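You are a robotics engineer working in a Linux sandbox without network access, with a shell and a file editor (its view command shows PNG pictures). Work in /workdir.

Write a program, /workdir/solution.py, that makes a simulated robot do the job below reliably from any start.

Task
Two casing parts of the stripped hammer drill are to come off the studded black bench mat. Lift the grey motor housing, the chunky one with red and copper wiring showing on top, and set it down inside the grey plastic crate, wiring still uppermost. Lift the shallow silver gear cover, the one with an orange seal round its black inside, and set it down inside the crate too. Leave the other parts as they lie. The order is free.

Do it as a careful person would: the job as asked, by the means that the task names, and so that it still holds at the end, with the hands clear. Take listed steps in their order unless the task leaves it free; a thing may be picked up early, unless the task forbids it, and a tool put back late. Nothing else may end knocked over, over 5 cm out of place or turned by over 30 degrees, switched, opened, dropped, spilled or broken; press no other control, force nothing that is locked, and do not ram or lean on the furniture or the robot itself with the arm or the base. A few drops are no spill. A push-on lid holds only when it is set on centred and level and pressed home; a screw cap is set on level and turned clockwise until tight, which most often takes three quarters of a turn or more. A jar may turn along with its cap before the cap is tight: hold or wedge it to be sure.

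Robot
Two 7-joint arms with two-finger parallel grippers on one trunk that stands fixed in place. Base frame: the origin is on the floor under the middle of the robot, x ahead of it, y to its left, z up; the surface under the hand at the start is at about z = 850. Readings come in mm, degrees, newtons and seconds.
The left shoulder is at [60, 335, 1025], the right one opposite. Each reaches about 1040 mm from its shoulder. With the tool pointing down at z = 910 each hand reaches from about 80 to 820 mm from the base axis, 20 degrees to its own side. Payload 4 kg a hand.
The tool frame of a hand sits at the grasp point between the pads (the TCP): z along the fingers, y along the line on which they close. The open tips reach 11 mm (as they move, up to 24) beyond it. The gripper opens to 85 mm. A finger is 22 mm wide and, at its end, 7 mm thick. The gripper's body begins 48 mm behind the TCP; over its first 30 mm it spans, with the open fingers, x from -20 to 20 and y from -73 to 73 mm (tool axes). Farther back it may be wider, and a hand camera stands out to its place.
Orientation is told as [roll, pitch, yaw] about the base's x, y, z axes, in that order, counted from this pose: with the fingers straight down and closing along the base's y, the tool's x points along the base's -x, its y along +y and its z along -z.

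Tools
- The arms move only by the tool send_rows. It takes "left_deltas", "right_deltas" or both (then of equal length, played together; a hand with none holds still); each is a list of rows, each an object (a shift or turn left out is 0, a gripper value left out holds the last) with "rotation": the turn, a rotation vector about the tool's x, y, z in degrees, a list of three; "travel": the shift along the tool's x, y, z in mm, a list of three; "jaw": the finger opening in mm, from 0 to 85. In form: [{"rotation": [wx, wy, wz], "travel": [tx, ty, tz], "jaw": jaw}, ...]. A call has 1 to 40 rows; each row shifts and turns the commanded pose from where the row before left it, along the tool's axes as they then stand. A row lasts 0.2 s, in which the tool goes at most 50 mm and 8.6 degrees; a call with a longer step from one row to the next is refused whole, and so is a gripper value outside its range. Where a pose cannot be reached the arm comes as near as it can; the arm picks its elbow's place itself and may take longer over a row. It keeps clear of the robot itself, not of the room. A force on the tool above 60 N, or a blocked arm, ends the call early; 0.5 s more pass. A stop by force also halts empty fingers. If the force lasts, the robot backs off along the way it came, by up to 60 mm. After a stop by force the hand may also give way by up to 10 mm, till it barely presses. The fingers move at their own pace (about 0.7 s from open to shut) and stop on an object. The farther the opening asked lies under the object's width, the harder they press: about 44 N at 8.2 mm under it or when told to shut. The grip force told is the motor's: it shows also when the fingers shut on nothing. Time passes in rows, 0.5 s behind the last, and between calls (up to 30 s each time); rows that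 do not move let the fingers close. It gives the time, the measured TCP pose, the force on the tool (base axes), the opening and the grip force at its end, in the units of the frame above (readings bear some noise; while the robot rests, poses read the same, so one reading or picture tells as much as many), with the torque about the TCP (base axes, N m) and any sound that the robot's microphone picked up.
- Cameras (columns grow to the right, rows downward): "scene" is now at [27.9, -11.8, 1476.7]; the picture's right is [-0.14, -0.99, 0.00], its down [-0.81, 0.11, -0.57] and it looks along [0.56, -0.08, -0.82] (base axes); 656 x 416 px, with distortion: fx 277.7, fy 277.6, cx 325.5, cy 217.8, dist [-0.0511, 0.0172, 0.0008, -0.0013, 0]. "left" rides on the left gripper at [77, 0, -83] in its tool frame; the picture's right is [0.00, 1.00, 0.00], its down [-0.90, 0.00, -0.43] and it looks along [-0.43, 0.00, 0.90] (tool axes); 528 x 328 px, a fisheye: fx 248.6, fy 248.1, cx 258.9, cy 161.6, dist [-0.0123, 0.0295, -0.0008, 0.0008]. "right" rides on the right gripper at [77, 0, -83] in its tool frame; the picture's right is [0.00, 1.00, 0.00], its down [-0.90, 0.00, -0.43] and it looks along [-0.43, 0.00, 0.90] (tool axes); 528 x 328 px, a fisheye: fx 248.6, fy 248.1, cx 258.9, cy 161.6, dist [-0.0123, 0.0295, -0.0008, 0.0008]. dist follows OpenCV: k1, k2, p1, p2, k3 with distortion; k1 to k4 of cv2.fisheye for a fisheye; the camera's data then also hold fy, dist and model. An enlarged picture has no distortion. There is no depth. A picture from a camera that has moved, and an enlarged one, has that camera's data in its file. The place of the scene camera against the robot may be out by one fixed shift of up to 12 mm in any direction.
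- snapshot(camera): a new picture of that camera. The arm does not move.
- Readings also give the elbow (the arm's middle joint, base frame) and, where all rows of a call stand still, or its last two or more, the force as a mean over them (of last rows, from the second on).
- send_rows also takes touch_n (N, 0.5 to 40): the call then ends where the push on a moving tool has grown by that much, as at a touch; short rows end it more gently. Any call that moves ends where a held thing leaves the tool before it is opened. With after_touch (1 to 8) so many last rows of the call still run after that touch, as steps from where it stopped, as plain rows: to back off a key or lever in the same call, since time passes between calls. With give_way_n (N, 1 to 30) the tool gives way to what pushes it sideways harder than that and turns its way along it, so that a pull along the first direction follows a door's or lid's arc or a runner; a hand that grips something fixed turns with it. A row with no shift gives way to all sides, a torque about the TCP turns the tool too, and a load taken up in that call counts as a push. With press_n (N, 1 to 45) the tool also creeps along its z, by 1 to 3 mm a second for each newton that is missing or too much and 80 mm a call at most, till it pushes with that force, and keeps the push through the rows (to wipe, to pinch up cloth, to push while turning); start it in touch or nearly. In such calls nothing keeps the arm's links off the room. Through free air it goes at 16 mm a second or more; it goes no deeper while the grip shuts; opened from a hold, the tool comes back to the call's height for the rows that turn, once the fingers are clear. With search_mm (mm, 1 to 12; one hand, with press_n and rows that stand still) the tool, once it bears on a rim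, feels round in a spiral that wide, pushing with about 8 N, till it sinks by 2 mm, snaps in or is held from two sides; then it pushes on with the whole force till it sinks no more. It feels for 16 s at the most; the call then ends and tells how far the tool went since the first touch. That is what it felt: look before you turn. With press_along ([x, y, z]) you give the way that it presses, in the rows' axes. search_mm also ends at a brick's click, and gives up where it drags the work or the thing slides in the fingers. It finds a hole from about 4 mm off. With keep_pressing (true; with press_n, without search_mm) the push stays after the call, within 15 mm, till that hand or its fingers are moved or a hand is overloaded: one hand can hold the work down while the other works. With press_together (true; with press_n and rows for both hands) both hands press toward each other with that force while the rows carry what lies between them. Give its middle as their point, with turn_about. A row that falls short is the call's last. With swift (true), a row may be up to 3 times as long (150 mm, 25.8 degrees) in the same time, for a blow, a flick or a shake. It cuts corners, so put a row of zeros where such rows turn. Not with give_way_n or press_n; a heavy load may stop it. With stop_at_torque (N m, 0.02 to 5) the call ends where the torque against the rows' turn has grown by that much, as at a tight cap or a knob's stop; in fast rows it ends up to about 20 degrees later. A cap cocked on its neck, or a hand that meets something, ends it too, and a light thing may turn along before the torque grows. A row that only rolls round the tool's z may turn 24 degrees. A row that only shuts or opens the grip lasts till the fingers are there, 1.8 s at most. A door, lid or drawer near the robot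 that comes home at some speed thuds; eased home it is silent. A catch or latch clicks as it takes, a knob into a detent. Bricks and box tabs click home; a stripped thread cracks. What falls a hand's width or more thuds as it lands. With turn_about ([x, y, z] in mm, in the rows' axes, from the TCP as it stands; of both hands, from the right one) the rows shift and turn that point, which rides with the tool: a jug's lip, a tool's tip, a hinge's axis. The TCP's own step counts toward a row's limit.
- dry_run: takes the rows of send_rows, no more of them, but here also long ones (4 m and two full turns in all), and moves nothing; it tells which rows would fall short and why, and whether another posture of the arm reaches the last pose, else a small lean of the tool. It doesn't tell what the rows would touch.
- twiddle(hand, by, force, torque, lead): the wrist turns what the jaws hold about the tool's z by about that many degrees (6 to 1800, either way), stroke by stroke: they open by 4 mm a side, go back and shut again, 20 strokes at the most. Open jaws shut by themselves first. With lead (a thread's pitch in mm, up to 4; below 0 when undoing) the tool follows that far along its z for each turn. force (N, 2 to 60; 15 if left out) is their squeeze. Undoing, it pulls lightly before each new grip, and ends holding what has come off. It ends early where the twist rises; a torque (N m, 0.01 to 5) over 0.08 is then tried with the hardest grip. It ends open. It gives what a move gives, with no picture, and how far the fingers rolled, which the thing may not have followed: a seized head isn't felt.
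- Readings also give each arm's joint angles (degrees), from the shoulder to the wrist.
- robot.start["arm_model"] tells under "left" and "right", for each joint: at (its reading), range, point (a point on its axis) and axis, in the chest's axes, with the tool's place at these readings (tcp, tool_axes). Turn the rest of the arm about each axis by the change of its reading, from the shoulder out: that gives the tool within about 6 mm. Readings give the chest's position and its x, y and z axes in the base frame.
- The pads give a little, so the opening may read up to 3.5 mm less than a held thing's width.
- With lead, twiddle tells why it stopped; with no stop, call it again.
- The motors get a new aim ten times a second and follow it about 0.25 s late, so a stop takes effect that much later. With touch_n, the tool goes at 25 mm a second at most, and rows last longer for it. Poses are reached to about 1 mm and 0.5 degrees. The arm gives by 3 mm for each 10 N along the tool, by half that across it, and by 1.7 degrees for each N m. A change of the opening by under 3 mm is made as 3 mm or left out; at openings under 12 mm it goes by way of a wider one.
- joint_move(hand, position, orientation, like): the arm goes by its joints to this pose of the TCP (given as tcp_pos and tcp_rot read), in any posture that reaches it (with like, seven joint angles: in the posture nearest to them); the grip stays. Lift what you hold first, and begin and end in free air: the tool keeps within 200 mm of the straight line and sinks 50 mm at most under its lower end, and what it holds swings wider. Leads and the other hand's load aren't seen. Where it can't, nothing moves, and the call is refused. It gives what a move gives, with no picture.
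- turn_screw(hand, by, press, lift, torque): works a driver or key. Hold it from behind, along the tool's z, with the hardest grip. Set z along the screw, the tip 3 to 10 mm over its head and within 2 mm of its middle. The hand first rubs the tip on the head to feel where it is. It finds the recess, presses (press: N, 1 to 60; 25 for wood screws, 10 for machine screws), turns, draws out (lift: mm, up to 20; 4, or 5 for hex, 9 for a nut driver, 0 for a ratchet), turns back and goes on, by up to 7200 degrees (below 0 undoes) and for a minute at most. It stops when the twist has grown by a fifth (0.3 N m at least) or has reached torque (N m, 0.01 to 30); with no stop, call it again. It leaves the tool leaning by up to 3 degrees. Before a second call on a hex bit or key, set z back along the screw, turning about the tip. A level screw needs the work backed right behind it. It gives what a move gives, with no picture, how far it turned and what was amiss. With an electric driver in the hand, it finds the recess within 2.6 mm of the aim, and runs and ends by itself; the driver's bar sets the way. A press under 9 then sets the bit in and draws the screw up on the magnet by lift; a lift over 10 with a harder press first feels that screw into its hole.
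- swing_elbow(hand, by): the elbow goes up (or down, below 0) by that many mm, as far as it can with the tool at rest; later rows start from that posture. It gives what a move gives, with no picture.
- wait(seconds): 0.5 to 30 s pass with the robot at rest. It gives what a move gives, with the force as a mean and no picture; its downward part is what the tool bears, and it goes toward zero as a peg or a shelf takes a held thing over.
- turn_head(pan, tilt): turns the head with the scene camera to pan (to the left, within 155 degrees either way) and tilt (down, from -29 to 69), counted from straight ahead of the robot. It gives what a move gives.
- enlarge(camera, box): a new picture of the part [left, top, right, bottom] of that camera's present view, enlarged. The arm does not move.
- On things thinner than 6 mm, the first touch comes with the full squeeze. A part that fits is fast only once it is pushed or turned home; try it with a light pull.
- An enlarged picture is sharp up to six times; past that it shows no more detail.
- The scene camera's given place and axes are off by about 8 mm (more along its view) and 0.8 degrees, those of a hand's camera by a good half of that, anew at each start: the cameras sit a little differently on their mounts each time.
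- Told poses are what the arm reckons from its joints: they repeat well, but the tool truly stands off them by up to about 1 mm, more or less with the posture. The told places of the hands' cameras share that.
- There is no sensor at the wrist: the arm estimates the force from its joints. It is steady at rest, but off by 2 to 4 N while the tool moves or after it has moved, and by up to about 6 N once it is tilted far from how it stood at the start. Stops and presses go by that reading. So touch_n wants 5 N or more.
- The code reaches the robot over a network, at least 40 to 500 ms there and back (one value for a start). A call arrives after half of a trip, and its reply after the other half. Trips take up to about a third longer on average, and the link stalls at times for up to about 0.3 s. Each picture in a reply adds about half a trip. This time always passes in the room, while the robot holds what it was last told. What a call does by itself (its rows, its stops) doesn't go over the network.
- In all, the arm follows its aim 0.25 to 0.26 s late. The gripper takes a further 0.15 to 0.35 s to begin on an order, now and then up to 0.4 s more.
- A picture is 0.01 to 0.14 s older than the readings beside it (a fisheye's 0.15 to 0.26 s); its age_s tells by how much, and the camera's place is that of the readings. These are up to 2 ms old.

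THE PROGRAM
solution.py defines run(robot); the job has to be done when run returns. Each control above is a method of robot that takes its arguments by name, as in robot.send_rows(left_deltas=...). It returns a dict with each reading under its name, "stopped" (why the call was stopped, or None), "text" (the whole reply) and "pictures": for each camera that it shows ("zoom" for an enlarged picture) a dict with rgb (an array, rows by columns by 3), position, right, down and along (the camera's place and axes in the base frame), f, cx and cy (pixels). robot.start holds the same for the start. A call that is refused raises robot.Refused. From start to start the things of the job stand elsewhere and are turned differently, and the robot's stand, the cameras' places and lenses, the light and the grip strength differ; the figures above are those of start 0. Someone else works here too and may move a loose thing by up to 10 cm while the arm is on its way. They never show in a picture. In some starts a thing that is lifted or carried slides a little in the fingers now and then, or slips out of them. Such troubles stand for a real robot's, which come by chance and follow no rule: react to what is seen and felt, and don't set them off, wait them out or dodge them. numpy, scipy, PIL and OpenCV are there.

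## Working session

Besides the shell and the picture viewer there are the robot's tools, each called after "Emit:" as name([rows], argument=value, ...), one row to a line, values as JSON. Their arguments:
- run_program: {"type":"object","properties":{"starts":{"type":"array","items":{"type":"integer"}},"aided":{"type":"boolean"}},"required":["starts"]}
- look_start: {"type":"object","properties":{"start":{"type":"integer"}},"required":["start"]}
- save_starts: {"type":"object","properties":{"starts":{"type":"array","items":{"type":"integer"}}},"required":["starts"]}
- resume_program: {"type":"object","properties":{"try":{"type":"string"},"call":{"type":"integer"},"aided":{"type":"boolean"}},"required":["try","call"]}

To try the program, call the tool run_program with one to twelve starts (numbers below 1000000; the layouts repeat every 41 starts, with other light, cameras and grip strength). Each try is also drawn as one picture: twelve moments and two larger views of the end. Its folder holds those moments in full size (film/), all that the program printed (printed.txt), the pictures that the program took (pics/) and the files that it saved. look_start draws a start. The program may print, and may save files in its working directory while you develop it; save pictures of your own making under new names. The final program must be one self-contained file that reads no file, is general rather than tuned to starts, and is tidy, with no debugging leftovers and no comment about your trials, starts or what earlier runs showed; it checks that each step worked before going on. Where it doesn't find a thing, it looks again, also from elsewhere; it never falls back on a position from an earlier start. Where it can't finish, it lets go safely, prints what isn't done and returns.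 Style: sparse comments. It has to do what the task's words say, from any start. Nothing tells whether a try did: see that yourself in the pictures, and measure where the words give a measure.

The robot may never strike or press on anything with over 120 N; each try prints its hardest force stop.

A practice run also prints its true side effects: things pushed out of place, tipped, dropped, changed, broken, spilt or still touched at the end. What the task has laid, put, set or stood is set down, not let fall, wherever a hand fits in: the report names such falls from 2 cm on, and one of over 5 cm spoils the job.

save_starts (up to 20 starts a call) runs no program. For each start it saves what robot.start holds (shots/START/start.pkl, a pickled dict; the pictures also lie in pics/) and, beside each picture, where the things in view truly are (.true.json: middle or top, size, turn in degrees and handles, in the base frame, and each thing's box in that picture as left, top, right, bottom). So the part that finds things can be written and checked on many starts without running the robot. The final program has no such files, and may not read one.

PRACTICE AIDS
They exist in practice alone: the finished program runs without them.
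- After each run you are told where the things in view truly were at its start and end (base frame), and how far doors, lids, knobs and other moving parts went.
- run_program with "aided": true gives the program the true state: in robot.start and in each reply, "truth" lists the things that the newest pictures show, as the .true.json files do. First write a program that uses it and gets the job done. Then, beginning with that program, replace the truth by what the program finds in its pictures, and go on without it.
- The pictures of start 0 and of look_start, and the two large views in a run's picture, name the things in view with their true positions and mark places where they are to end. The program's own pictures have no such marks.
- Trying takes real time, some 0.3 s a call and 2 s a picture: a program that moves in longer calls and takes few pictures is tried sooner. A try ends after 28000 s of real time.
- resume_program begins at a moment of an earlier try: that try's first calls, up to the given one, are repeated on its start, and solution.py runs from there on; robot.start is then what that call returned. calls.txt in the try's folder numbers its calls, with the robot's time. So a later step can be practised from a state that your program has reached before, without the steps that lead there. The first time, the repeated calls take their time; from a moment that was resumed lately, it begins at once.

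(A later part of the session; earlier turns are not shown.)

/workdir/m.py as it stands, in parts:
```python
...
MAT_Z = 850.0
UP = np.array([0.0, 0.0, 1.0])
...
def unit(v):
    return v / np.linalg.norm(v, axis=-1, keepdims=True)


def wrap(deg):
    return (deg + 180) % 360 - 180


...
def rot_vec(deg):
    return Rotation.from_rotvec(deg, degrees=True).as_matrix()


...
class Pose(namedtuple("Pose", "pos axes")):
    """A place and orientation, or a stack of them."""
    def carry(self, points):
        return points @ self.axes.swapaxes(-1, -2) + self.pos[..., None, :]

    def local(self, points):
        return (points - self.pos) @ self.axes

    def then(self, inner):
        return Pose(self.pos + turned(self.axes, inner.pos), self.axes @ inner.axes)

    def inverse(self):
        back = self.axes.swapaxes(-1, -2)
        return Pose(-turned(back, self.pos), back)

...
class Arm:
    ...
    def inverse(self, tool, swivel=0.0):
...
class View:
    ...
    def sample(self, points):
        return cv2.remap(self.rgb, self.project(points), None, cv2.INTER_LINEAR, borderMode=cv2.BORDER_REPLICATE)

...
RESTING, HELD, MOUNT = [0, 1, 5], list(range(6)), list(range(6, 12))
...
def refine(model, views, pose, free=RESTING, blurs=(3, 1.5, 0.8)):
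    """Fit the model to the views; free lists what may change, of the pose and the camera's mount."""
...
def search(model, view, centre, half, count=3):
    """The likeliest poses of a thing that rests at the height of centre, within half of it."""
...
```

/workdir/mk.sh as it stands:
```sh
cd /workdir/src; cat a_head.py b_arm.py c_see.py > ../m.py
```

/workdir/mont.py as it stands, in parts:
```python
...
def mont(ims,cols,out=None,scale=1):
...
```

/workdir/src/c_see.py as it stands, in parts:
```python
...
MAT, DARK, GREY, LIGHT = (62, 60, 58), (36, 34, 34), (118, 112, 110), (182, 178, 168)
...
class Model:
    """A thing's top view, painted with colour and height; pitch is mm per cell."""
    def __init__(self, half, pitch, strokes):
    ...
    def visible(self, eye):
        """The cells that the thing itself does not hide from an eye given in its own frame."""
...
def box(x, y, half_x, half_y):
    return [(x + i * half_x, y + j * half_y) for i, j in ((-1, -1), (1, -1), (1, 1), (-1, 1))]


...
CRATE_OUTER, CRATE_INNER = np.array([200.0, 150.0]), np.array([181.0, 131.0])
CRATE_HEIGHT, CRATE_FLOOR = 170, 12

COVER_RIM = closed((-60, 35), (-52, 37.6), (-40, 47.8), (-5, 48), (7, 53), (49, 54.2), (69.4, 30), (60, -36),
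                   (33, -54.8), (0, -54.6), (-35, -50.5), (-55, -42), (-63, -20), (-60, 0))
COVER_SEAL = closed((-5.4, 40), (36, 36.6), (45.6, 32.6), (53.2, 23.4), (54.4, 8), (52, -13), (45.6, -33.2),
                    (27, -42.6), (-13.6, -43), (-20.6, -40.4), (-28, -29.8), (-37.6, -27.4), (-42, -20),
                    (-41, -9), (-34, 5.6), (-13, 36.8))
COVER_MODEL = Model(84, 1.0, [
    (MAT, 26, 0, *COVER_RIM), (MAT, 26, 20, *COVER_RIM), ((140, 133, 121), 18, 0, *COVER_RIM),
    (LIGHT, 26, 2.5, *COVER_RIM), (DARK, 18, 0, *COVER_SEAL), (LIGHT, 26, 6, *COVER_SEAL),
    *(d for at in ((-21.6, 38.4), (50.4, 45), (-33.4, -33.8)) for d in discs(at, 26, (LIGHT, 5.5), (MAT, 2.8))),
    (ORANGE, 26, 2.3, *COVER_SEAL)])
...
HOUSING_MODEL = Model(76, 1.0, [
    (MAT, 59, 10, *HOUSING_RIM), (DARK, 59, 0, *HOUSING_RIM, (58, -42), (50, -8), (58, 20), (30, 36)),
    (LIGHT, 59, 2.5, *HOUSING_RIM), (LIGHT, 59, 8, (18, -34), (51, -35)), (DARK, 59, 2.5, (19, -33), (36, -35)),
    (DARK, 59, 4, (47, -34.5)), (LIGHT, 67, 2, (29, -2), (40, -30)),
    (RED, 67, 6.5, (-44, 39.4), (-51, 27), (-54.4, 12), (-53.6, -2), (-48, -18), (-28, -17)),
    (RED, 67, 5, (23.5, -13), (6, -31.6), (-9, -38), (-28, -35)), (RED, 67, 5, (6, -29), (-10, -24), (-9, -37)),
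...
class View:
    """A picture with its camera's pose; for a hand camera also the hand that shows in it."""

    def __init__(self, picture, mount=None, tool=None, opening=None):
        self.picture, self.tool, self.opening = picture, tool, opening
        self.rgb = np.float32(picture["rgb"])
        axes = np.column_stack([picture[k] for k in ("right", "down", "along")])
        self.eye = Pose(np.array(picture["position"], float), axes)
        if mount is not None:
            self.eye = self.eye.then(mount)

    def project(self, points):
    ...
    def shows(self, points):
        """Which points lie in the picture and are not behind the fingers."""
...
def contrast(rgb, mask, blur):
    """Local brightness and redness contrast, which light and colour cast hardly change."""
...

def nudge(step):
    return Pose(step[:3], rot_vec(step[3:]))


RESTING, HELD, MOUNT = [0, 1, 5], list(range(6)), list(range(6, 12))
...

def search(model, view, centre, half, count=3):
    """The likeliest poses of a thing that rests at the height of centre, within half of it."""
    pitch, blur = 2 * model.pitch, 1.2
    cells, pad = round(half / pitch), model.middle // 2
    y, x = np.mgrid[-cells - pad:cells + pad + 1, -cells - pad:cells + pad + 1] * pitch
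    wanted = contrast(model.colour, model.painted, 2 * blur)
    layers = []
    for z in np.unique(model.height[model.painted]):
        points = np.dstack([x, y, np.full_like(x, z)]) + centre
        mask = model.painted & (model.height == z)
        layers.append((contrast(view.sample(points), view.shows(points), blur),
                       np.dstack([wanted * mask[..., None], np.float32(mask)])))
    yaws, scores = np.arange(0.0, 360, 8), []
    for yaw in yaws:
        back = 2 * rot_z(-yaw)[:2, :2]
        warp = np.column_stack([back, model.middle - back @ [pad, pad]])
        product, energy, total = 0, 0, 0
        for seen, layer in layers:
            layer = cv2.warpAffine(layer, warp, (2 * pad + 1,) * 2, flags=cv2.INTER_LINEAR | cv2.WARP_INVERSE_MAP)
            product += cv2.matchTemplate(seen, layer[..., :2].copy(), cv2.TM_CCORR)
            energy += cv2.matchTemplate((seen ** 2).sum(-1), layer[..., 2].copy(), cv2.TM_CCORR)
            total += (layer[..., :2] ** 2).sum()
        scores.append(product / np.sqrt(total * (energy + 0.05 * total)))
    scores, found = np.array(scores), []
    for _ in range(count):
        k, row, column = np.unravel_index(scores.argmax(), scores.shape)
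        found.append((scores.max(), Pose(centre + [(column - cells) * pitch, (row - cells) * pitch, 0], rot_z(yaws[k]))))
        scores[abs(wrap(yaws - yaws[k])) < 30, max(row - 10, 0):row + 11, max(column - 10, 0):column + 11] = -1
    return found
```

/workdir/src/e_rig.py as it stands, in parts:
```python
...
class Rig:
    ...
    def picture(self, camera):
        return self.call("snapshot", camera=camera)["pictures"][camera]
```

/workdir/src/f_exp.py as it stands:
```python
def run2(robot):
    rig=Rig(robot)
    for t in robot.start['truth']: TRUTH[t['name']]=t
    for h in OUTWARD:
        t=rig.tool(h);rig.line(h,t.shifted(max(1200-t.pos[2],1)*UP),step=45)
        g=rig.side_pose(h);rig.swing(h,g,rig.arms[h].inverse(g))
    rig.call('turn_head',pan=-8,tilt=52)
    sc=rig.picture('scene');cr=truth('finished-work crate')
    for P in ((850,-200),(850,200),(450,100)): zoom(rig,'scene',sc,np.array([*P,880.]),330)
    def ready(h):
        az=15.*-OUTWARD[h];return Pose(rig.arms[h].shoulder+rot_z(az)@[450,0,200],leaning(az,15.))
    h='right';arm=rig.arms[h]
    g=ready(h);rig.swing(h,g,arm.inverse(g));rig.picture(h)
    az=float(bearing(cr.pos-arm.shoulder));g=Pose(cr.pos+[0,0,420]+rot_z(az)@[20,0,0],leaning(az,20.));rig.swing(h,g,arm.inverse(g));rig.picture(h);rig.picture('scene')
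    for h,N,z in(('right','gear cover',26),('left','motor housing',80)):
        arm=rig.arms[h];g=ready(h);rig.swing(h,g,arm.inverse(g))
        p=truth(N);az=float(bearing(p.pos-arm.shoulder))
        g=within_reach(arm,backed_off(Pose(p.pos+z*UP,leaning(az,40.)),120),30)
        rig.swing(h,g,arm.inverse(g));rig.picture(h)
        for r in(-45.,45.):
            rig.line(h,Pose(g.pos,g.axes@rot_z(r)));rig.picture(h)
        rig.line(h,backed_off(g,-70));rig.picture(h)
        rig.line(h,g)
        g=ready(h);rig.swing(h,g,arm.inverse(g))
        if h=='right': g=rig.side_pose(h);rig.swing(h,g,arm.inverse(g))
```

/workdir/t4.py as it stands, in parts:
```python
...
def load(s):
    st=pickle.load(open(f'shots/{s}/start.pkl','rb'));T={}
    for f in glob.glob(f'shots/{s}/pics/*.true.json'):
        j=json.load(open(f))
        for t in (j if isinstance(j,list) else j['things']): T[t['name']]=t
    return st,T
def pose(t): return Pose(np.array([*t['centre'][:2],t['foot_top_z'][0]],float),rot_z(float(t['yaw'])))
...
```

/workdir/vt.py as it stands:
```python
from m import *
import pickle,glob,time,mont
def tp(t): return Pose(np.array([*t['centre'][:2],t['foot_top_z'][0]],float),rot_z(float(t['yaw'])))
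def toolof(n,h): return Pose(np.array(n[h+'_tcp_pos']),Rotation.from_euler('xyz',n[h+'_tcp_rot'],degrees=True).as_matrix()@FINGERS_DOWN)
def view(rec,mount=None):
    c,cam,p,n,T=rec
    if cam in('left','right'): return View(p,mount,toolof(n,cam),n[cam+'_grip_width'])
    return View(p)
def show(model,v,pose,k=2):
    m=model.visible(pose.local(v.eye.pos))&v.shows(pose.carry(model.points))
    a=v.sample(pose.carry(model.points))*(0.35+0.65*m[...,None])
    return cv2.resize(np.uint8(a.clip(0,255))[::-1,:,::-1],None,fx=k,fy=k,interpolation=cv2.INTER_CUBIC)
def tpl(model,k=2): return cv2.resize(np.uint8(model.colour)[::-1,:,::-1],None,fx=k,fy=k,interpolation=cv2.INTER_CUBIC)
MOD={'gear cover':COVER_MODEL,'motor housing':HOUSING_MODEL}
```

View /workdir/v/a.png

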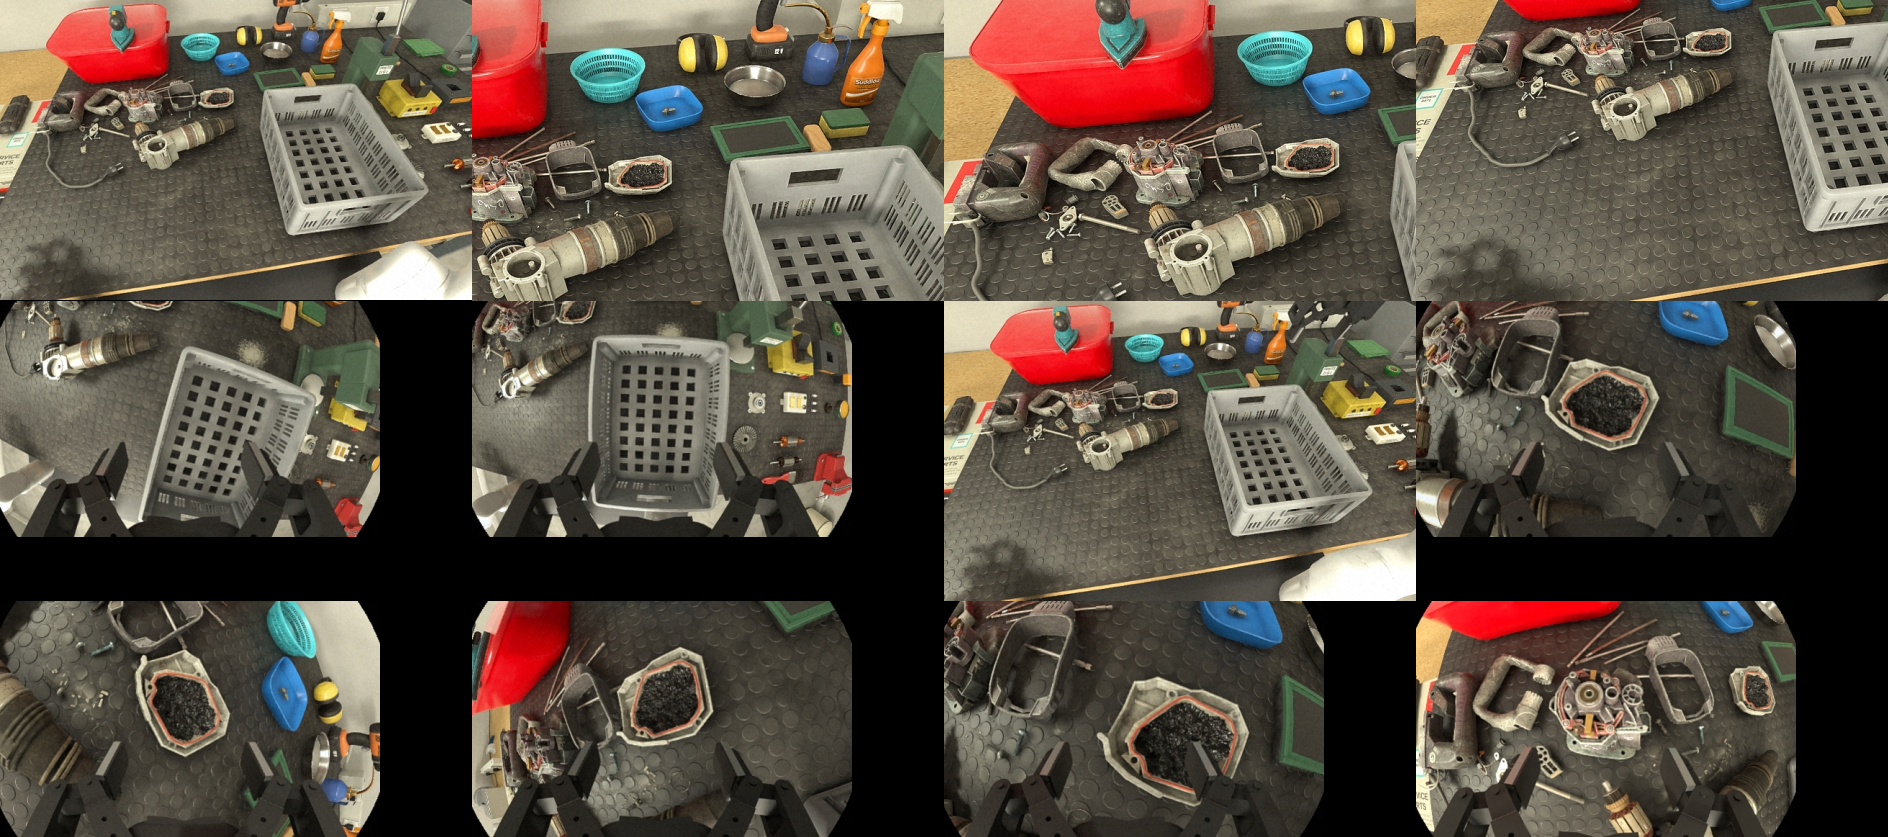

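```bash
cd /workdir; cat > t6.py <<'E'
from vt import *
ims=[];MT={}
for s in (24,45,47,8,2,13):
    P=pickle.load(open(f'runs/024_start{s}/pics.pkl','rb'))
    for name,i,h in(('gear cover',7,'right'),('motor housing',11,'left')):
        M=MOD[name];T=tp(P[i][4][name]);V=[view(r) for r in P[i:i+3]];t=time.time()
        p=search(M,V[0],T.pos,60)[0][1]
        F=refine(M,V,p,RESTING+MOUNT);t1=time.time()-t
        MT[s,h]=F.mount
        v=view(P[i+3],F.mount);T2=tp(P[i+3][4][name]);G=refine(M,[v],T2,[0,1,2,5])
        print(s,h,round(F.match,2),(F.pose.pos-T.pos).round(1),wrap(F.pose.yaw-T.yaw).round(1),'mount',F.mount.pos.round(1),Rotation.from_matrix(F.mount.axes).as_rotvec(degrees=True).round(2),'close',round(G.match,2),(G.pose.pos-T2.pos).round(1),wrap(G.pose.yaw-T2.yaw).round(1),round(t1,1))
    if s in(2,8):
        v=view(P[5],MT[s,'right']);C=tp(P[5][4]['finished-work crate'])
        y,x=np.mgrid[180:-180:-.5,-230:230:.5]
        for z in(12,170):
            a=np.uint8(v.sample(C.carry(np.dstack([x,y,x*0+z]))))[...,::-1].copy()
            for k in range(-200,201,50):
                cv2.putText(a,str(k),(460+2*k-10,12),0,.4,(0,255,255));cv2.putText(a,str(k),(0,360-2*k+4),0,.4,(0,255,255))
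                for j in range(-150,151,50): cv2.circle(a,(460+2*k,360-2*j),2,(0,0,255),-1)
            ims.append(a)
pickle.dump(MT,open('mt.pkl','wb'))
mont.mont(ims,2,'v/a.png')
E
python3 t6.py
```

```text
24 right 0.67 [ 0.7 -1.1  0. ] 8.1 mount [9.5 1.8 7.6] [ 2.02 -0.42 -6.66] close 0.77 [ 0.9 -5.9 -2.5] 7.5 1.7
24 left 0.39 [-0.9 -5.8  0. ] 12.1 mount [ 8.6  5.3 -0.3] [  1.95  -1.23 -12.25] close 0.49 [ -3.9 -14.2   0.3] 12.4 1.6
45 right 0.67 [0.7 1.4 0. ] 9.2 mount [ 4.5  5.2 -8.9] [ 1.87 -0.06 -7.99] close 0.77 [ 0.7 -3.2 -2.2] 8.7 1.8
45 left 0.45 [-4.5 -5.5  0. ] 12.4 mount [13.  10.9 -9.4] [  1.75  -2.02 -11.89] close 0.07 [ -5.  -14.   36.5] 7.5 1.7
47 right 0.63 [-0.7  1.8  0. ] 5.9 mount [-0.8  4.3 -2.1] [ 1.42  0.5  -4.59] close 0.74 [-1.  -1.1 -0.9] 5.9 1.6
47 left 0.42 [-4.  -5.6  0. ] 12.7 mount [ 15.6  18.2 -10.2] [  2.98  -1.9  -11.96] close 0.06 [ -7.9 -13.7  34.2] 7.3 1.8
8 right 0.68 [-2.4 -1.5  0. ] 6.4 mount [1.6 9.5 6.3] [ 2.31 -0.34 -5.35] close 0.79 [-3.2 -4.9 -2.6] 6.3 2.3
8 left 0.48 [-2.  -5.6  0. ] 4.0 mount [9.4 1.4 2.9] [ 0.7  -1.63 -4.68] close 0.54 [-2.3 -9.3  0.7] 4.7 1.3
2 right 0.59 [1.5 0.  0. ] 14.1 mount [ 6.5 12.4 -3. ] [  2.42   0.61 -12.39] close 0.73 [11.4 -2.7  2.1] 13.1 1.7
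2 left 0.51 [-1.7 -2.6  0. ] 3.5 mount [8.1 5.3 0.4] [ 1.09 -1.08 -3.59] close 0.55 [-3.  -5.8 -0.2] 3.4 1.5
13 right 0.66 [-0.4 -1.1  0. ] 6.4 mount [2.  4.6 0. ] [ 1.81 -0.16 -5.96] close 0.77 [-0.4 -5.3 -2. ] 6.4 1.5
13 left 0.5 [-2.4 -2.9  0. ] 3.9 mount [ 9.1  3.  -2.9] [ 0.54 -1.64 -3.28] close 0.51 [-4.6 -6.   1.1] 3.8 1.4
```

View /workdir/v/a.png

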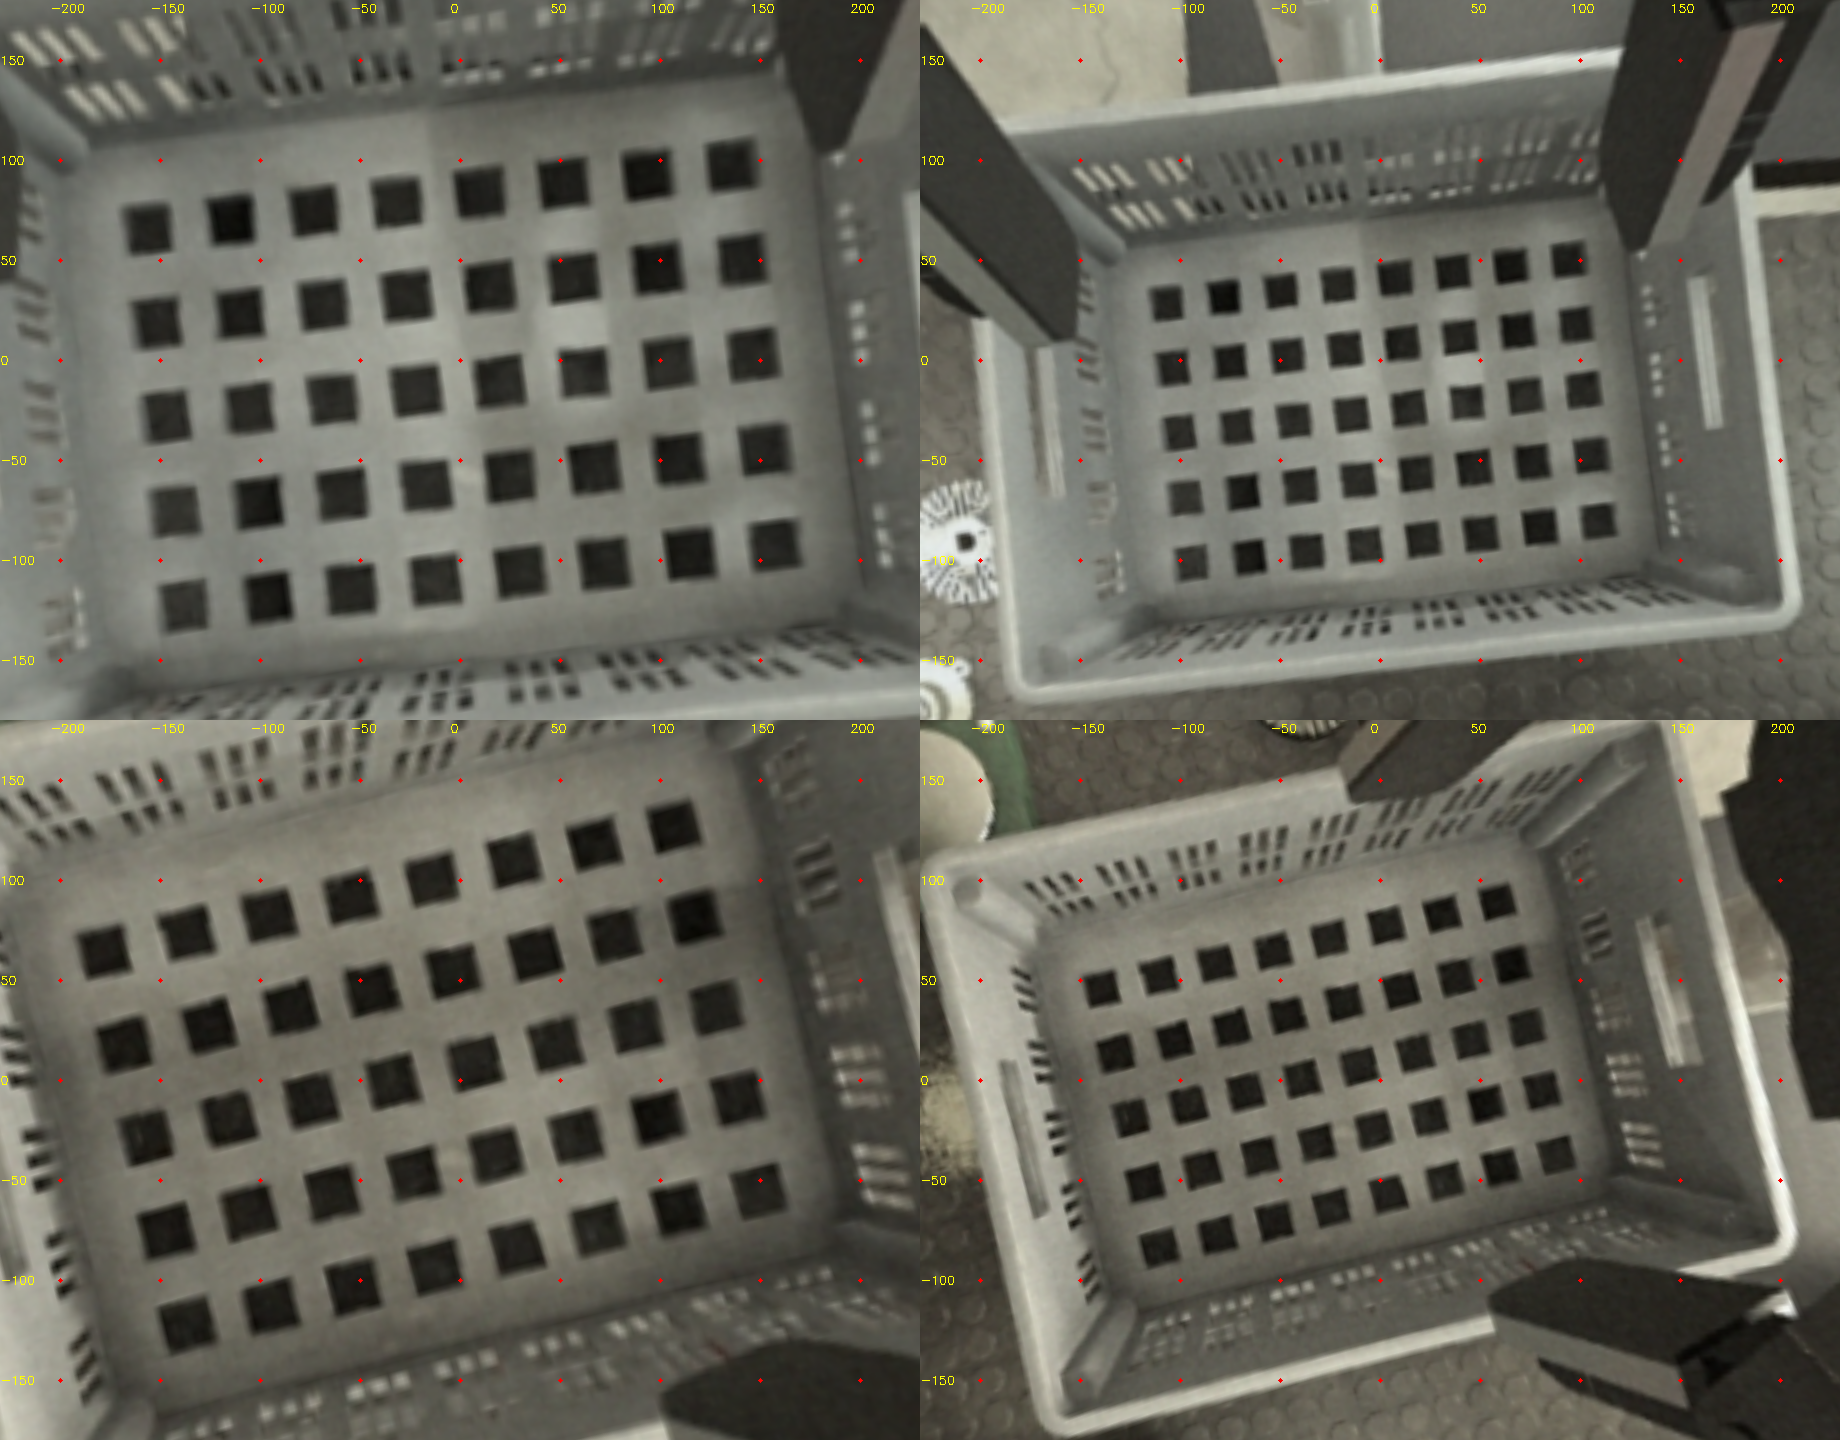

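```bash
cd /workdir; python3 - <<'E'
s=open('src/c_see.py').read()
a=s.index('def nudge(step)');b=s.index('def search(')
s=s[:a]+'''RESTING, LEVEL, HELD = [0, 1, 5], [0, 1, 2, 5], [0, 1, 2, 3, 4, 5]


def refine(model, view, pose, free):
    """Match (up to 1) and pose of the model's best fit; free lists the axes that may change."""
    pivot = Pose(model.height[model.painted].mean() * UP, np.eye(3))
    axes = np.diag([model.pitch] * 3 + [np.degrees(2 / model.middle)] * 3)[free]

    def moved(by):
        return pose.then(pivot).then(Pose(by[:3], rot_vec(by[3:]))).then(pivot.inverse())

    def misfit(at):
        return unit(contrast(view.sample(at.carry(model.points)), mask, blur)[mask].ravel() + 1e-9) - wanted

    for blur in (3, 1.5, 0.8):
        mask = model.visible(pose.local(view.eye.pos)) & view.shows(pose.carry(model.points))
        if mask.sum() < 0.15 * model.painted.sum():
            return 0.0, pose
        wanted = unit(contrast(model.colour, mask, blur)[mask].ravel())
        error, probes = misfit(pose), 0.3 * blur * axes
        for _ in range(8):
            slopes = np.column_stack([misfit(moved(p)) - misfit(moved(-p)) for p in probes]) / 2
            step = -np.linalg.lstsq(slopes, error, rcond=None)[0]
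            tries = [(misfit(moved(k * step @ probes)), k) for k in (1, 2.5)] + [(error, 0)]
            error, k = min(tries, key=lambda t: t[0] @ t[0])
            pose = moved(k * step @ probes)
            if k * abs(step).max() < 0.1:
                break
    return 1 - error @ error / 2, pose


'''+s[b:]
s=s.replace('''def __init__(self, picture, mount=None, tool=None, opening=None):''','''def __init__(self, picture, offset=(0, 0, 0), tool=None, opening=None):''')
s=s.replace('''        self.eye = Pose(np.array(picture["position"], float), axes)
        if mount is not None:
            self.eye = self.eye.then(mount)
''','''        self.eye = Pose(picture["position"] + axes @ offset, axes)
''')
open('src/c_see.py','w').write(s)
s=open('vt.py').read()
s=s.replace('mount=None','mount=(0,0,0)').replace('return View(p)','return View(p,mount)')
open('vt.py','w').write(s)
E
sh mk.sh; cat > t6.py <<'E'
from vt import *
ims=[];MT={}
for s in (24,45,47,8,2,13):
    P=pickle.load(open(f'runs/024_start{s}/pics.pkl','rb'))
    for name,i,h in(('gear cover',7,'right'),('motor housing',11,'left')):
        M=MOD[name];T=tp(P[i][4][name]);V=[view(r) for r in P[i:i+3]];t=time.time()
        p=search(M,V[0],T.pos,60)[0][1]
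        F=[refine(M,v,p,LEVEL) for v in V]
        A=np.vstack([np.hstack([-v.eye.axes,np.eye(3)[:,:2]]) for v in V]);b=np.concatenate([f[1].pos-MAT_Z*UP for f in F])
        x=np.linalg.lstsq(A,b,rcond=None)[0];MT[s,h]=x[:3]
        v=view(P[i+3],x[:3]);T2=tp(P[i+3][4][name]);G=refine(M,v,T2,LEVEL)
        print(s,h,[round(f[0],2) for f in F],[round(float(wrap(f[1].yaw-T.yaw)),1) for f in F],(x[3:]-T.pos[:2]).round(1),'off',x[:3].round(1),'res',abs(A@x-b).max().round(1),'close',round(G[0],2),(G[1].pos-T2.pos).round(1),wrap(G[1].yaw-T2.yaw).round(1),[r[2]['age_s'] for r in P[i:i+1]])
    if s in(2,8):
        v=view(P[5],MT[s,'right']);C=tp(P[5][4]['finished-work crate'])
        y,x=np.mgrid[180:-180:-.5,-230:230:.5]
        for z in(12,170):
            a=np.uint8(v.sample(C.carry(np.dstack([x,y,x*0+z]))))[...,::-1].copy()
            for k in range(-200,201,50):
                cv2.putText(a,str(k),(460+2*k-10,12),0,.4,(0,255,255));cv2.putText(a,str(k),(0,360-2*k+4),0,.4,(0,255,255))
                for j in range(-150,151,50): cv2.circle(a,(460+2*k,360-2*j),2,(0,0,255),-1)
            ims.append(a)
pickle.dump(MT,open('mt.pkl','wb'))
mont.mont(ims[:2],2,'v/a.png')
E
python3 t6.py
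```

```text
24 right [np.float32(0.73), np.float32(0.72), np.float32(0.69)] [0.7, 0.5, 0.6] [ 0.2 -0.4] off [ 5.2 -4.7  5.7] res 0.1 close 0.77 [ 0.5 -0.7 -0.3] 0.6 [0.178]
24 left [np.float32(0.5), np.float32(0.51), np.float32(0.5)] [-0.7, -0.7, -0.4] [-0.8 -2.5] off [-3.  -2.6  1.9] res 0.3 close 0.52 [-0.8 -2.8  0.4] -0.6 [0.233]
45 right [np.float32(0.74), np.float32(0.73), np.float32(0.71)] [0.2, 0.3, 0.1] [0.2 2.4] off [  0.5  -1.6 -11.2] res 0.3 close 0.79 [ 0.1  2.6 -0. ] 0.1 [0.167]
45 left [np.float32(0.55), np.float32(0.56), np.float32(0.53)] [-0.2, -0.1, 0.0] [-3.9 -2.2] off [-2.7  3.8 -7.8] res 0.2 close 0.55 [-4.1 -2.2 -0. ] -0.1 [0.244]
47 right [np.float32(0.69), np.float32(0.67), np.float32(0.67)] [1.2, 1.3, 1.1] [-0.8  2.2] off [-0.7 -1.2 -3.4] res 0.8 close 0.75 [-0.8  1.5  0.3] 1.2 [0.229]
47 left [np.float32(0.53), np.float32(0.53), np.float32(0.5)] [0.0, 0.2, 0.2] [-3.6 -2.8] off [ -0.4   6.4 -10. ] res 1.0 close 0.53 [-4.4 -3.2 -0. ] 0.2 [0.258]
8 right [np.float32(0.74), np.float32(0.71), np.float32(0.72)] [0.9, 0.5, 0.9] [-2.6 -0.6] off [-2.3  0.5  4.4] res 0.6 close 0.8 [-2.5 -0.2 -0.5] 0.8 [0.211]
8 left [np.float32(0.55), np.float32(0.56), np.float32(0.51)] [-0.3, -0.5, -0.3] [-1.7 -4.2] off [ 0.3 -1.2  3.2] res 0.7 close 0.55 [-1.4 -3.3  1.4] -0.4 [0.201]
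2 right [np.float32(0.73), np.float32(0.72), np.float32(0.7)] [0.0, -0.1, -0.1] [0.  0.9] off [ 1.9  4.6 -6.6] res 0.5 close 0.8 [-0.8  1.6 -0.1] 0.2 [0.25]
2 left [np.float32(0.55), np.float32(0.56), np.float32(0.52)] [-0.6, -0.6, -0.3] [-1.7 -2. ] off [2.  1.3 0.9] res 0.4 close 0.56 [-1.7 -1.9 -0. ] -0.6 [0.178]
13 right [np.float32(0.73), np.float32(0.72), np.float32(0.7)] [-0.3, -0.9, -0.3] [-0.4 -0.3] off [-1.  -2.8 -0.6] res 0.4 close 0.78 [ 0.3 -1.  -0.9] -0.2 [0.212]
13 left [np.float32(0.53), np.float32(0.53), np.float32(0.51)] [-0.0, 0.0, 0.4] [-2.4 -2.3] off [ 1.1  1.  -1.7] res 0.2 close 0.52 [-2.9 -1.8  0. ] -0.0 [0.238]
```

View /workdir/v/a.png

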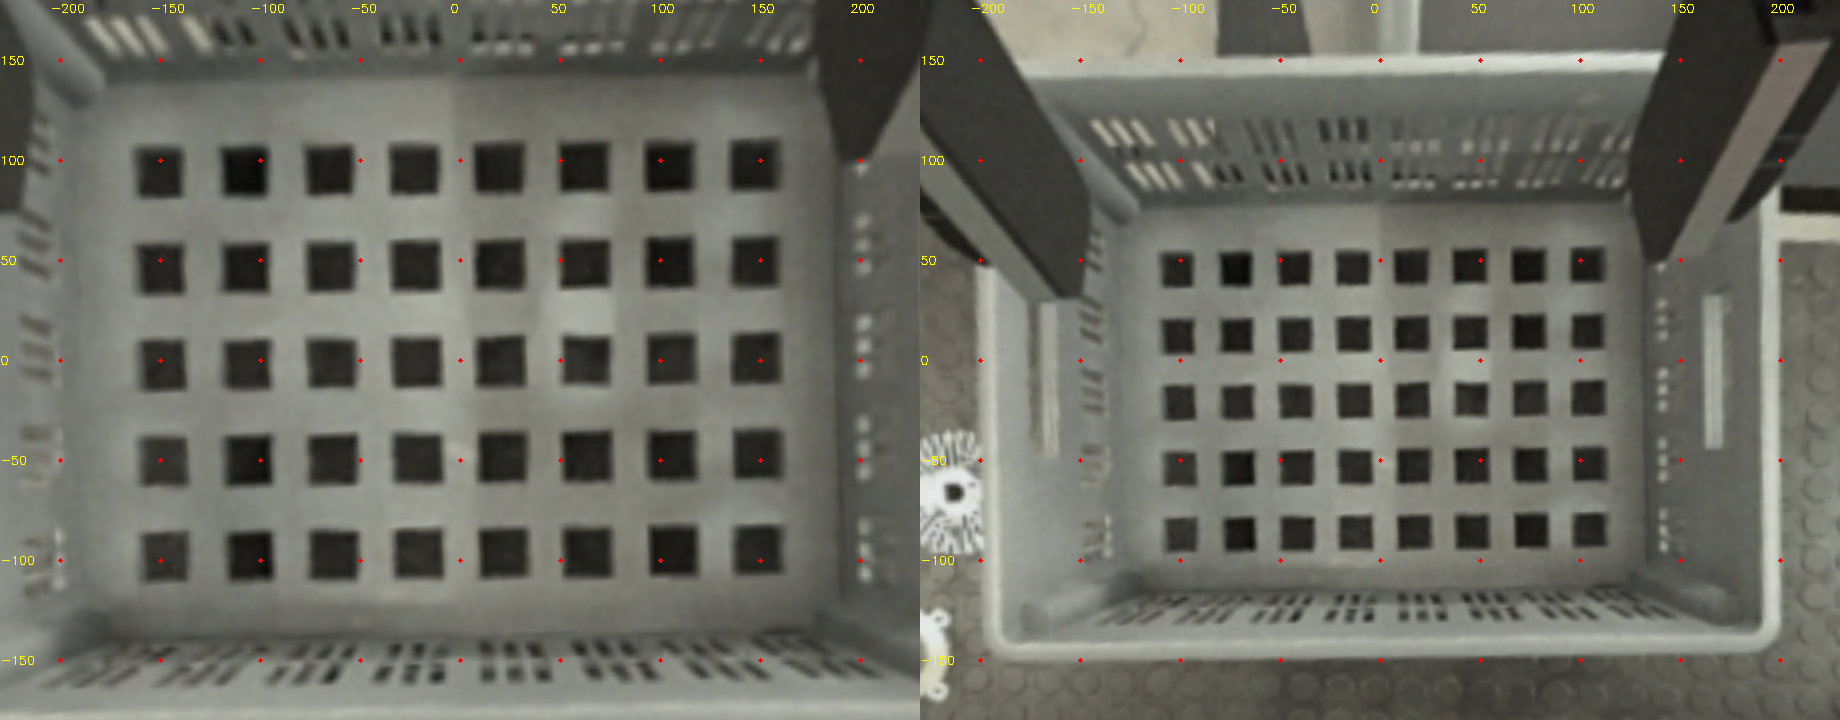

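```bash
cd /workdir; python3 - <<'E'
s=open('src/c_see.py').read()
s=s.replace('''CRATE_HEIGHT, CRATE_FLOOR = 170, 12
''','''CRATE_HEIGHT, CRATE_FLOOR = 170, 12
CRATE_MODEL = Model(270, 3.0, [
    (MAT, CRATE_HEIGHT, 0, *box(0, 0, 215, 165)), (LIGHT, CRATE_HEIGHT, 0, *box(0, 0, 200, 150)),
    (GREY, CRATE_HEIGHT, 0, *box(0, 0, 190, 140)), (GREY, CRATE_FLOOR, 0, *box(0, 0, *CRATE_INNER)),
    *((DARK, CRATE_FLOOR, 0, *box(42.4 * (i - 3.5), 48 * (j - 2), 12, 12.5)) for i in range(8) for j in range(5))])
''')
s=s.replace("return 1 - error @ error / 2, pose","return float(1 - error @ error / 2), pose")
open('src/c_see.py','w').write(s)
E
sh mk.sh; echo "MOD['finished-work crate']=CRATE_MODEL" >> vt.py; cat > t7.py <<'E'
from vt import *
MT=pickle.load(open('mt.pkl','rb'))
def rep(tag,M,v,T,centre,half,sym=360):
    t=time.time();c=search(M,v,np.array([*centre,850.]),half);F=[refine(M,v,p,RESTING) for s,p in c]
    print(tag,[(round(float(s),2),round(f[0],2),(f[1].pos-T.pos)[:2].round().astype(int).tolist(),round(float((f[1].yaw-T.yaw+sym/2)%sym-sym/2))) for (s,p),f in zip(c,F)],round(time.time()-t,1))
for s in (24,45,47,8,2,13):
    P=pickle.load(open(f'runs/024_start{s}/pics.pkl','rb'));T={k:tp(v) for k,v in P[0][4].items()};print(s)
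    rep(' crate scene',CRATE_MODEL,view(P[0]),T['finished-work crate'],(550,-50),500,180)
    rep(' crate hand ',CRATE_MODEL,view(P[5],MT[s,'right']),T['finished-work crate'],T['finished-work crate'].pos[:2],130,180)
    rep(' cover base',COVER_MODEL,view(P[0]),T['gear cover'],(750,0),400)
    rep(' cover zoom',COVER_MODEL,view(P[1]),T['gear cover'],(850,-200),250)
    rep(' hous base',HOUSING_MODEL,view(P[0]),T['motor housing'],(750,0),400)
    rep(' hous zoom',HOUSING_MODEL,view(P[2]),T['motor housing'],(850,200),250)
E
python3 t7.py
```

```text
24
 crate scene [(0.38, 0.12, [66, -101], 1), (0.37, 0.71, [2, -11], 0), (0.36, 0.12, [68, -101], 0)] 2.7
 crate hand  [(0.77, 0.9, [-2, -1], 0), (0.63, 0.76, [-83, -23], 0), (0.6, 0.89, [-2, -1], 0)] 1.6
 cover base [(0.45, 0.33, [6, -13], 0), (0.32, 0.2, [0, -30], -164), (0.32, 0.19, [4, -27], -106)] 5.0
 cover zoom [(0.49, 0.45, [6, -14], 0), (0.34, 0.2, [1, -33], -164), (0.29, 0.21, [3, -30], -138)] 2.9
 hous base [(0.31, 0.31, [2, -14], -1), (0.28, 0.37, [192, -64], 120), (0.27, 0.32, [162, 169], 25)] 8.4
 hous zoom [(0.31, 0.33, [2, -15], -1), (0.28, 0.43, [190, -50], 170), (0.28, 0.37, [187, -63], 107)] 3.6
45
 crate scene [(0.53, 0.64, [-8, 13], 0), (0.43, 0.65, [-8, 13], 0), (0.42, 0.5, [75, 20], 1)] 2.0
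 crate hand  [(0.75, 0.89, [-1, -1], 0), (0.55, 0.74, [-85, -7], 0), (0.54, 0.9, [-1, -1], 0)] 1.3
 cover base [(0.48, 0.32, [-27, 12], 0), (0.33, 0.19, [-26, -7], -168), (0.29, 0.11, [-34, 183], 104)] 4.8
 cover zoom [(0.51, 0.36, [-29, 12], 3), (0.36, 0.22, [-31, -8], 173), (0.32, 0.2, [-27, -9], -159)] 2.8
 hous base [(0.3, 0.25, [-26, -2], -2), (0.27, 0.36, [165, -48], 125), (0.26, 0.33, [134, 171], 39)] 7.2
 hous zoom [(0.32, 0.28, [-28, -3], -1), (0.28, 0.37, [158, -48], 107), (0.26, 0.32, [131, 159], 43)] 2.9
47
 crate scene [(0.49, 0.81, [-6, -12], 0), (0.49, 0.81, [-6, -12], 0), (0.41, 0.53, [-6, -96], -1)] 1.9
 crate hand  [(0.73, 0.91, [-3, 4], 0), (0.7, 0.91, [-3, 4], 0), (0.58, 0.71, [-2, -80], 1)] 1.4
 cover base [(0.38, 0.27, [7, -15], 2), (0.36, 0.22, [19, -11], 180), (0.32, 0.22, [19, -9], -171)] 4.7
 cover zoom [(0.42, 0.4, [8, -17], 0), (0.39, 0.26, [28, -12], 176), (0.35, 0.2, [26, -8], -160)] 2.6
 hous base [(0.31, 0.29, [12, -13], 0), (0.26, 0.38, [209, -65], 120), (0.26, 0.32, [183, 153], 40)] 7.1
 hous zoom [(0.33, 0.34, [11, -15], 0), (0.28, 0.36, [202, -65], 100), (0.27, 0.43, [202, -50], 171)] 3.7
8
 crate scene [(0.57, 0.83, [2, 4], 1), (0.49, 0.83, [2, 3], 1), (0.42, 0.61, [-3, 87], 1)] 1.6
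 crate hand  [(0.78, 0.9, [0, -1], 1), (0.63, 0.91, [0, -1], 1), (0.59, 0.73, [-4, 84], 1)] 1.2
 cover base [(0.41, 0.34, [-12, 8], 2), (0.35, 0.22, [-7, 22], -163), (0.33, 0.17, [-12, 25], -119)] 4.5
 cover zoom [(0.45, 0.42, [-13, 7], 2), (0.34, 0.19, [-5, 25], -155), (0.31, 0.19, [2, 22], 169)] 2.7
 hous base [(0.31, 0.29, [-9, 2], 0), (0.28, 0.38, [179, -47], 137), (0.28, 0.46, [166, -36], 171)] 7.5
 hous zoom [(0.32, 0.33, [-11, 1], 0), (0.28, 0.37, [177, -50], 124), (0.27, 0.45, [171, -37], 167)] 3.4
2
 crate scene [(0.38, 0.5, [25, -58], 1), (0.37, 0.67, [26, -10], 1), (0.36, 0.5, [114, -12], 1)] 2.2
 crate hand  [(0.67, 0.88, [-1, 5], 0), (0.63, 0.89, [-1, 5], 0), (0.54, 0.71, [-86, 7], 1)] 1.4
 cover base [(0.43, 0.31, [40, -4], 1), (0.35, 0.18, [36, -23], -165), (0.29, 0.16, [40, -18], -119)] 4.4
 cover zoom [(0.5, 0.44, [38, -4], 0), (0.36, 0.24, [36, -26], -164), (0.29, 0.16, [32, -21], 176)] 2.5
 hous base [(0.31, 0.28, [29, 1], 2), (0.27, 0.36, [229, -52], 110), (0.25, 0.33, [200, 180], 43)] 7.2
 hous zoom [(0.34, 0.33, [29, 1], 2), (0.27, 0.37, [230, -51], 107), (0.27, 0.43, [231, -38], 172)] 3.4
13
 crate scene [(0.54, 0.73, [7, -16], 0), (0.45, 0.58, [5, -104], 1), (0.44, 0.3, [107, -20], -2)] 1.7
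 crate hand  [(0.79, 0.9, [1, 2], 0), (0.62, 0.7, [-2, -83], 0), (0.6, 0.72, [4, 86], 0)] 1.5
 cover base [(0.35, 0.29, [13, -17], -1), (0.35, 0.26, [16, 2], -158), (0.34, 0.27, [17, -19], 21)] 4.8
 cover zoom [(0.4, 0.4, [16, -19], -2), (0.35, 0.25, [20, 1], -155), (0.3, 0.38, [16, -19], 1)] 2.7
 hous base [(0.3, 0.27, [12, -14], 0), (0.29, 0.27, [7, -320], 43), (0.27, 0.29, [11, -318], 53)] 7.2
 hous zoom [(0.33, 0.35, [12, -15], 1), (0.28, 0.44, [196, -44], 156), (0.28, 0.37, [200, -59], 109)] 3.2
```

```bash
cd /workdir; for s in 13 45; do grep -v "send_rows" runs/023_start$s/printed.txt; grep -c blocked runs/023_start$s/printed.txt; done; grep -n "" runs/023_start0/calls.txt | sed -n '10,16p' | cut -c1-250
```

```text
diag 20 33 z 17.3 18.1 N 17.1 40 (29, 0, 5.4) [(40, 66, 0, 0.0)]
diag 0 33 z 17.1 17.4 N 17.1 1139 (28, 0, 6.1) [(40, 33, 9, 5.1), (738, 38, 12, 5.1), (1059, 48, 24, 4.1), (1139, 69, 0, 0.0)]
diag 0 24 z 17.1 17.2 N 16.7 155 (29, 0, 6.1) [(40, 34, 9, 5.1), (155, 58, 16, 0.0)]
diag 0 21 z 30.6 30.5 N 17.4 1007 (27, 15, 6.5) [(40, 42, 23, 5.4), (516, 48, 29, 5.1), (1007, 82, 14, 0.0)]
diag 0 24 z 40.1 39.4 N 16.4 40 (34, 14, 5.4) [(40, 67, 19, 0.0)]
diag 0 24 z 44.3 45.1 N 20.4 1464 (32, 16, 6.1) [(40, 39, 26, 6.1), (1227, 46, 39, 6.1)]
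MOVED
8
MOVED
diag 15 30 z 17.5 17.9 N 15.6 941 (28, 0, 5.9) [(40, 34, 9, 5.3), (461, 36, 10, 5.3), (539, 39, 13, 5.3), (698, 43, 19, 5.3), (778, 47, 27, 5.3), (941, 68, 0, 0.0)]
diag 0 15 z 17.5 17.8 N 20.9 1433 (28, 0, 5.9) [(40, 34, 9, 5.3), (391, 37, 12, 5.3), (471, 40, 15, 5.6), (949, 40, 17, 5.6)]
diag 0 15 z 17.6 17.6 N 17.6 938 (28, 0, 5.9) [(40, 34, 9, 5.3), (123, 36, 11, 5.3), (181, 40, 17, 5.6), (396, 45, 24, 5.6), (661, 46, 27, 5.6), (798, 48, 30, 5.6), (857, 47, 26, 5.3), (938, 76, 0, 0.0)]
diag 0 21 z 17.3 17.7 N 20.3 1400 (28, 0, 5.9) [(40, 34, 9, 5.3), (46, 36, 11, 5.3), (286, 38, 12, 5.3), (364, 36, 11, 5.3), (444, 41, 16, 5.3), (1400, 45, 22, 5.3)]
diag 0 15 z 17.4 17.7 N 20.2 1102 (28, 0, 5.6) [(40, 34, 9, 5.3), (362, 37, 12, 5.3), (847, 38, 14, 5.6)]
diag 0 15 z 17.4 17.6 N 20.0 1069 (28, 0, 5.9) [(40, 33, 9, 5.3), (731, 34, 11, 5.3)]
27
10:10 19.1 s send_rows
11:11 20.9 s send_rows
12:12 22.4 s send_rows
13:13 23.9 s send_rows
14:14 25.4 s send_rows
15:15 27.0 s send_rows
16:16 28.7 s send_rows
```

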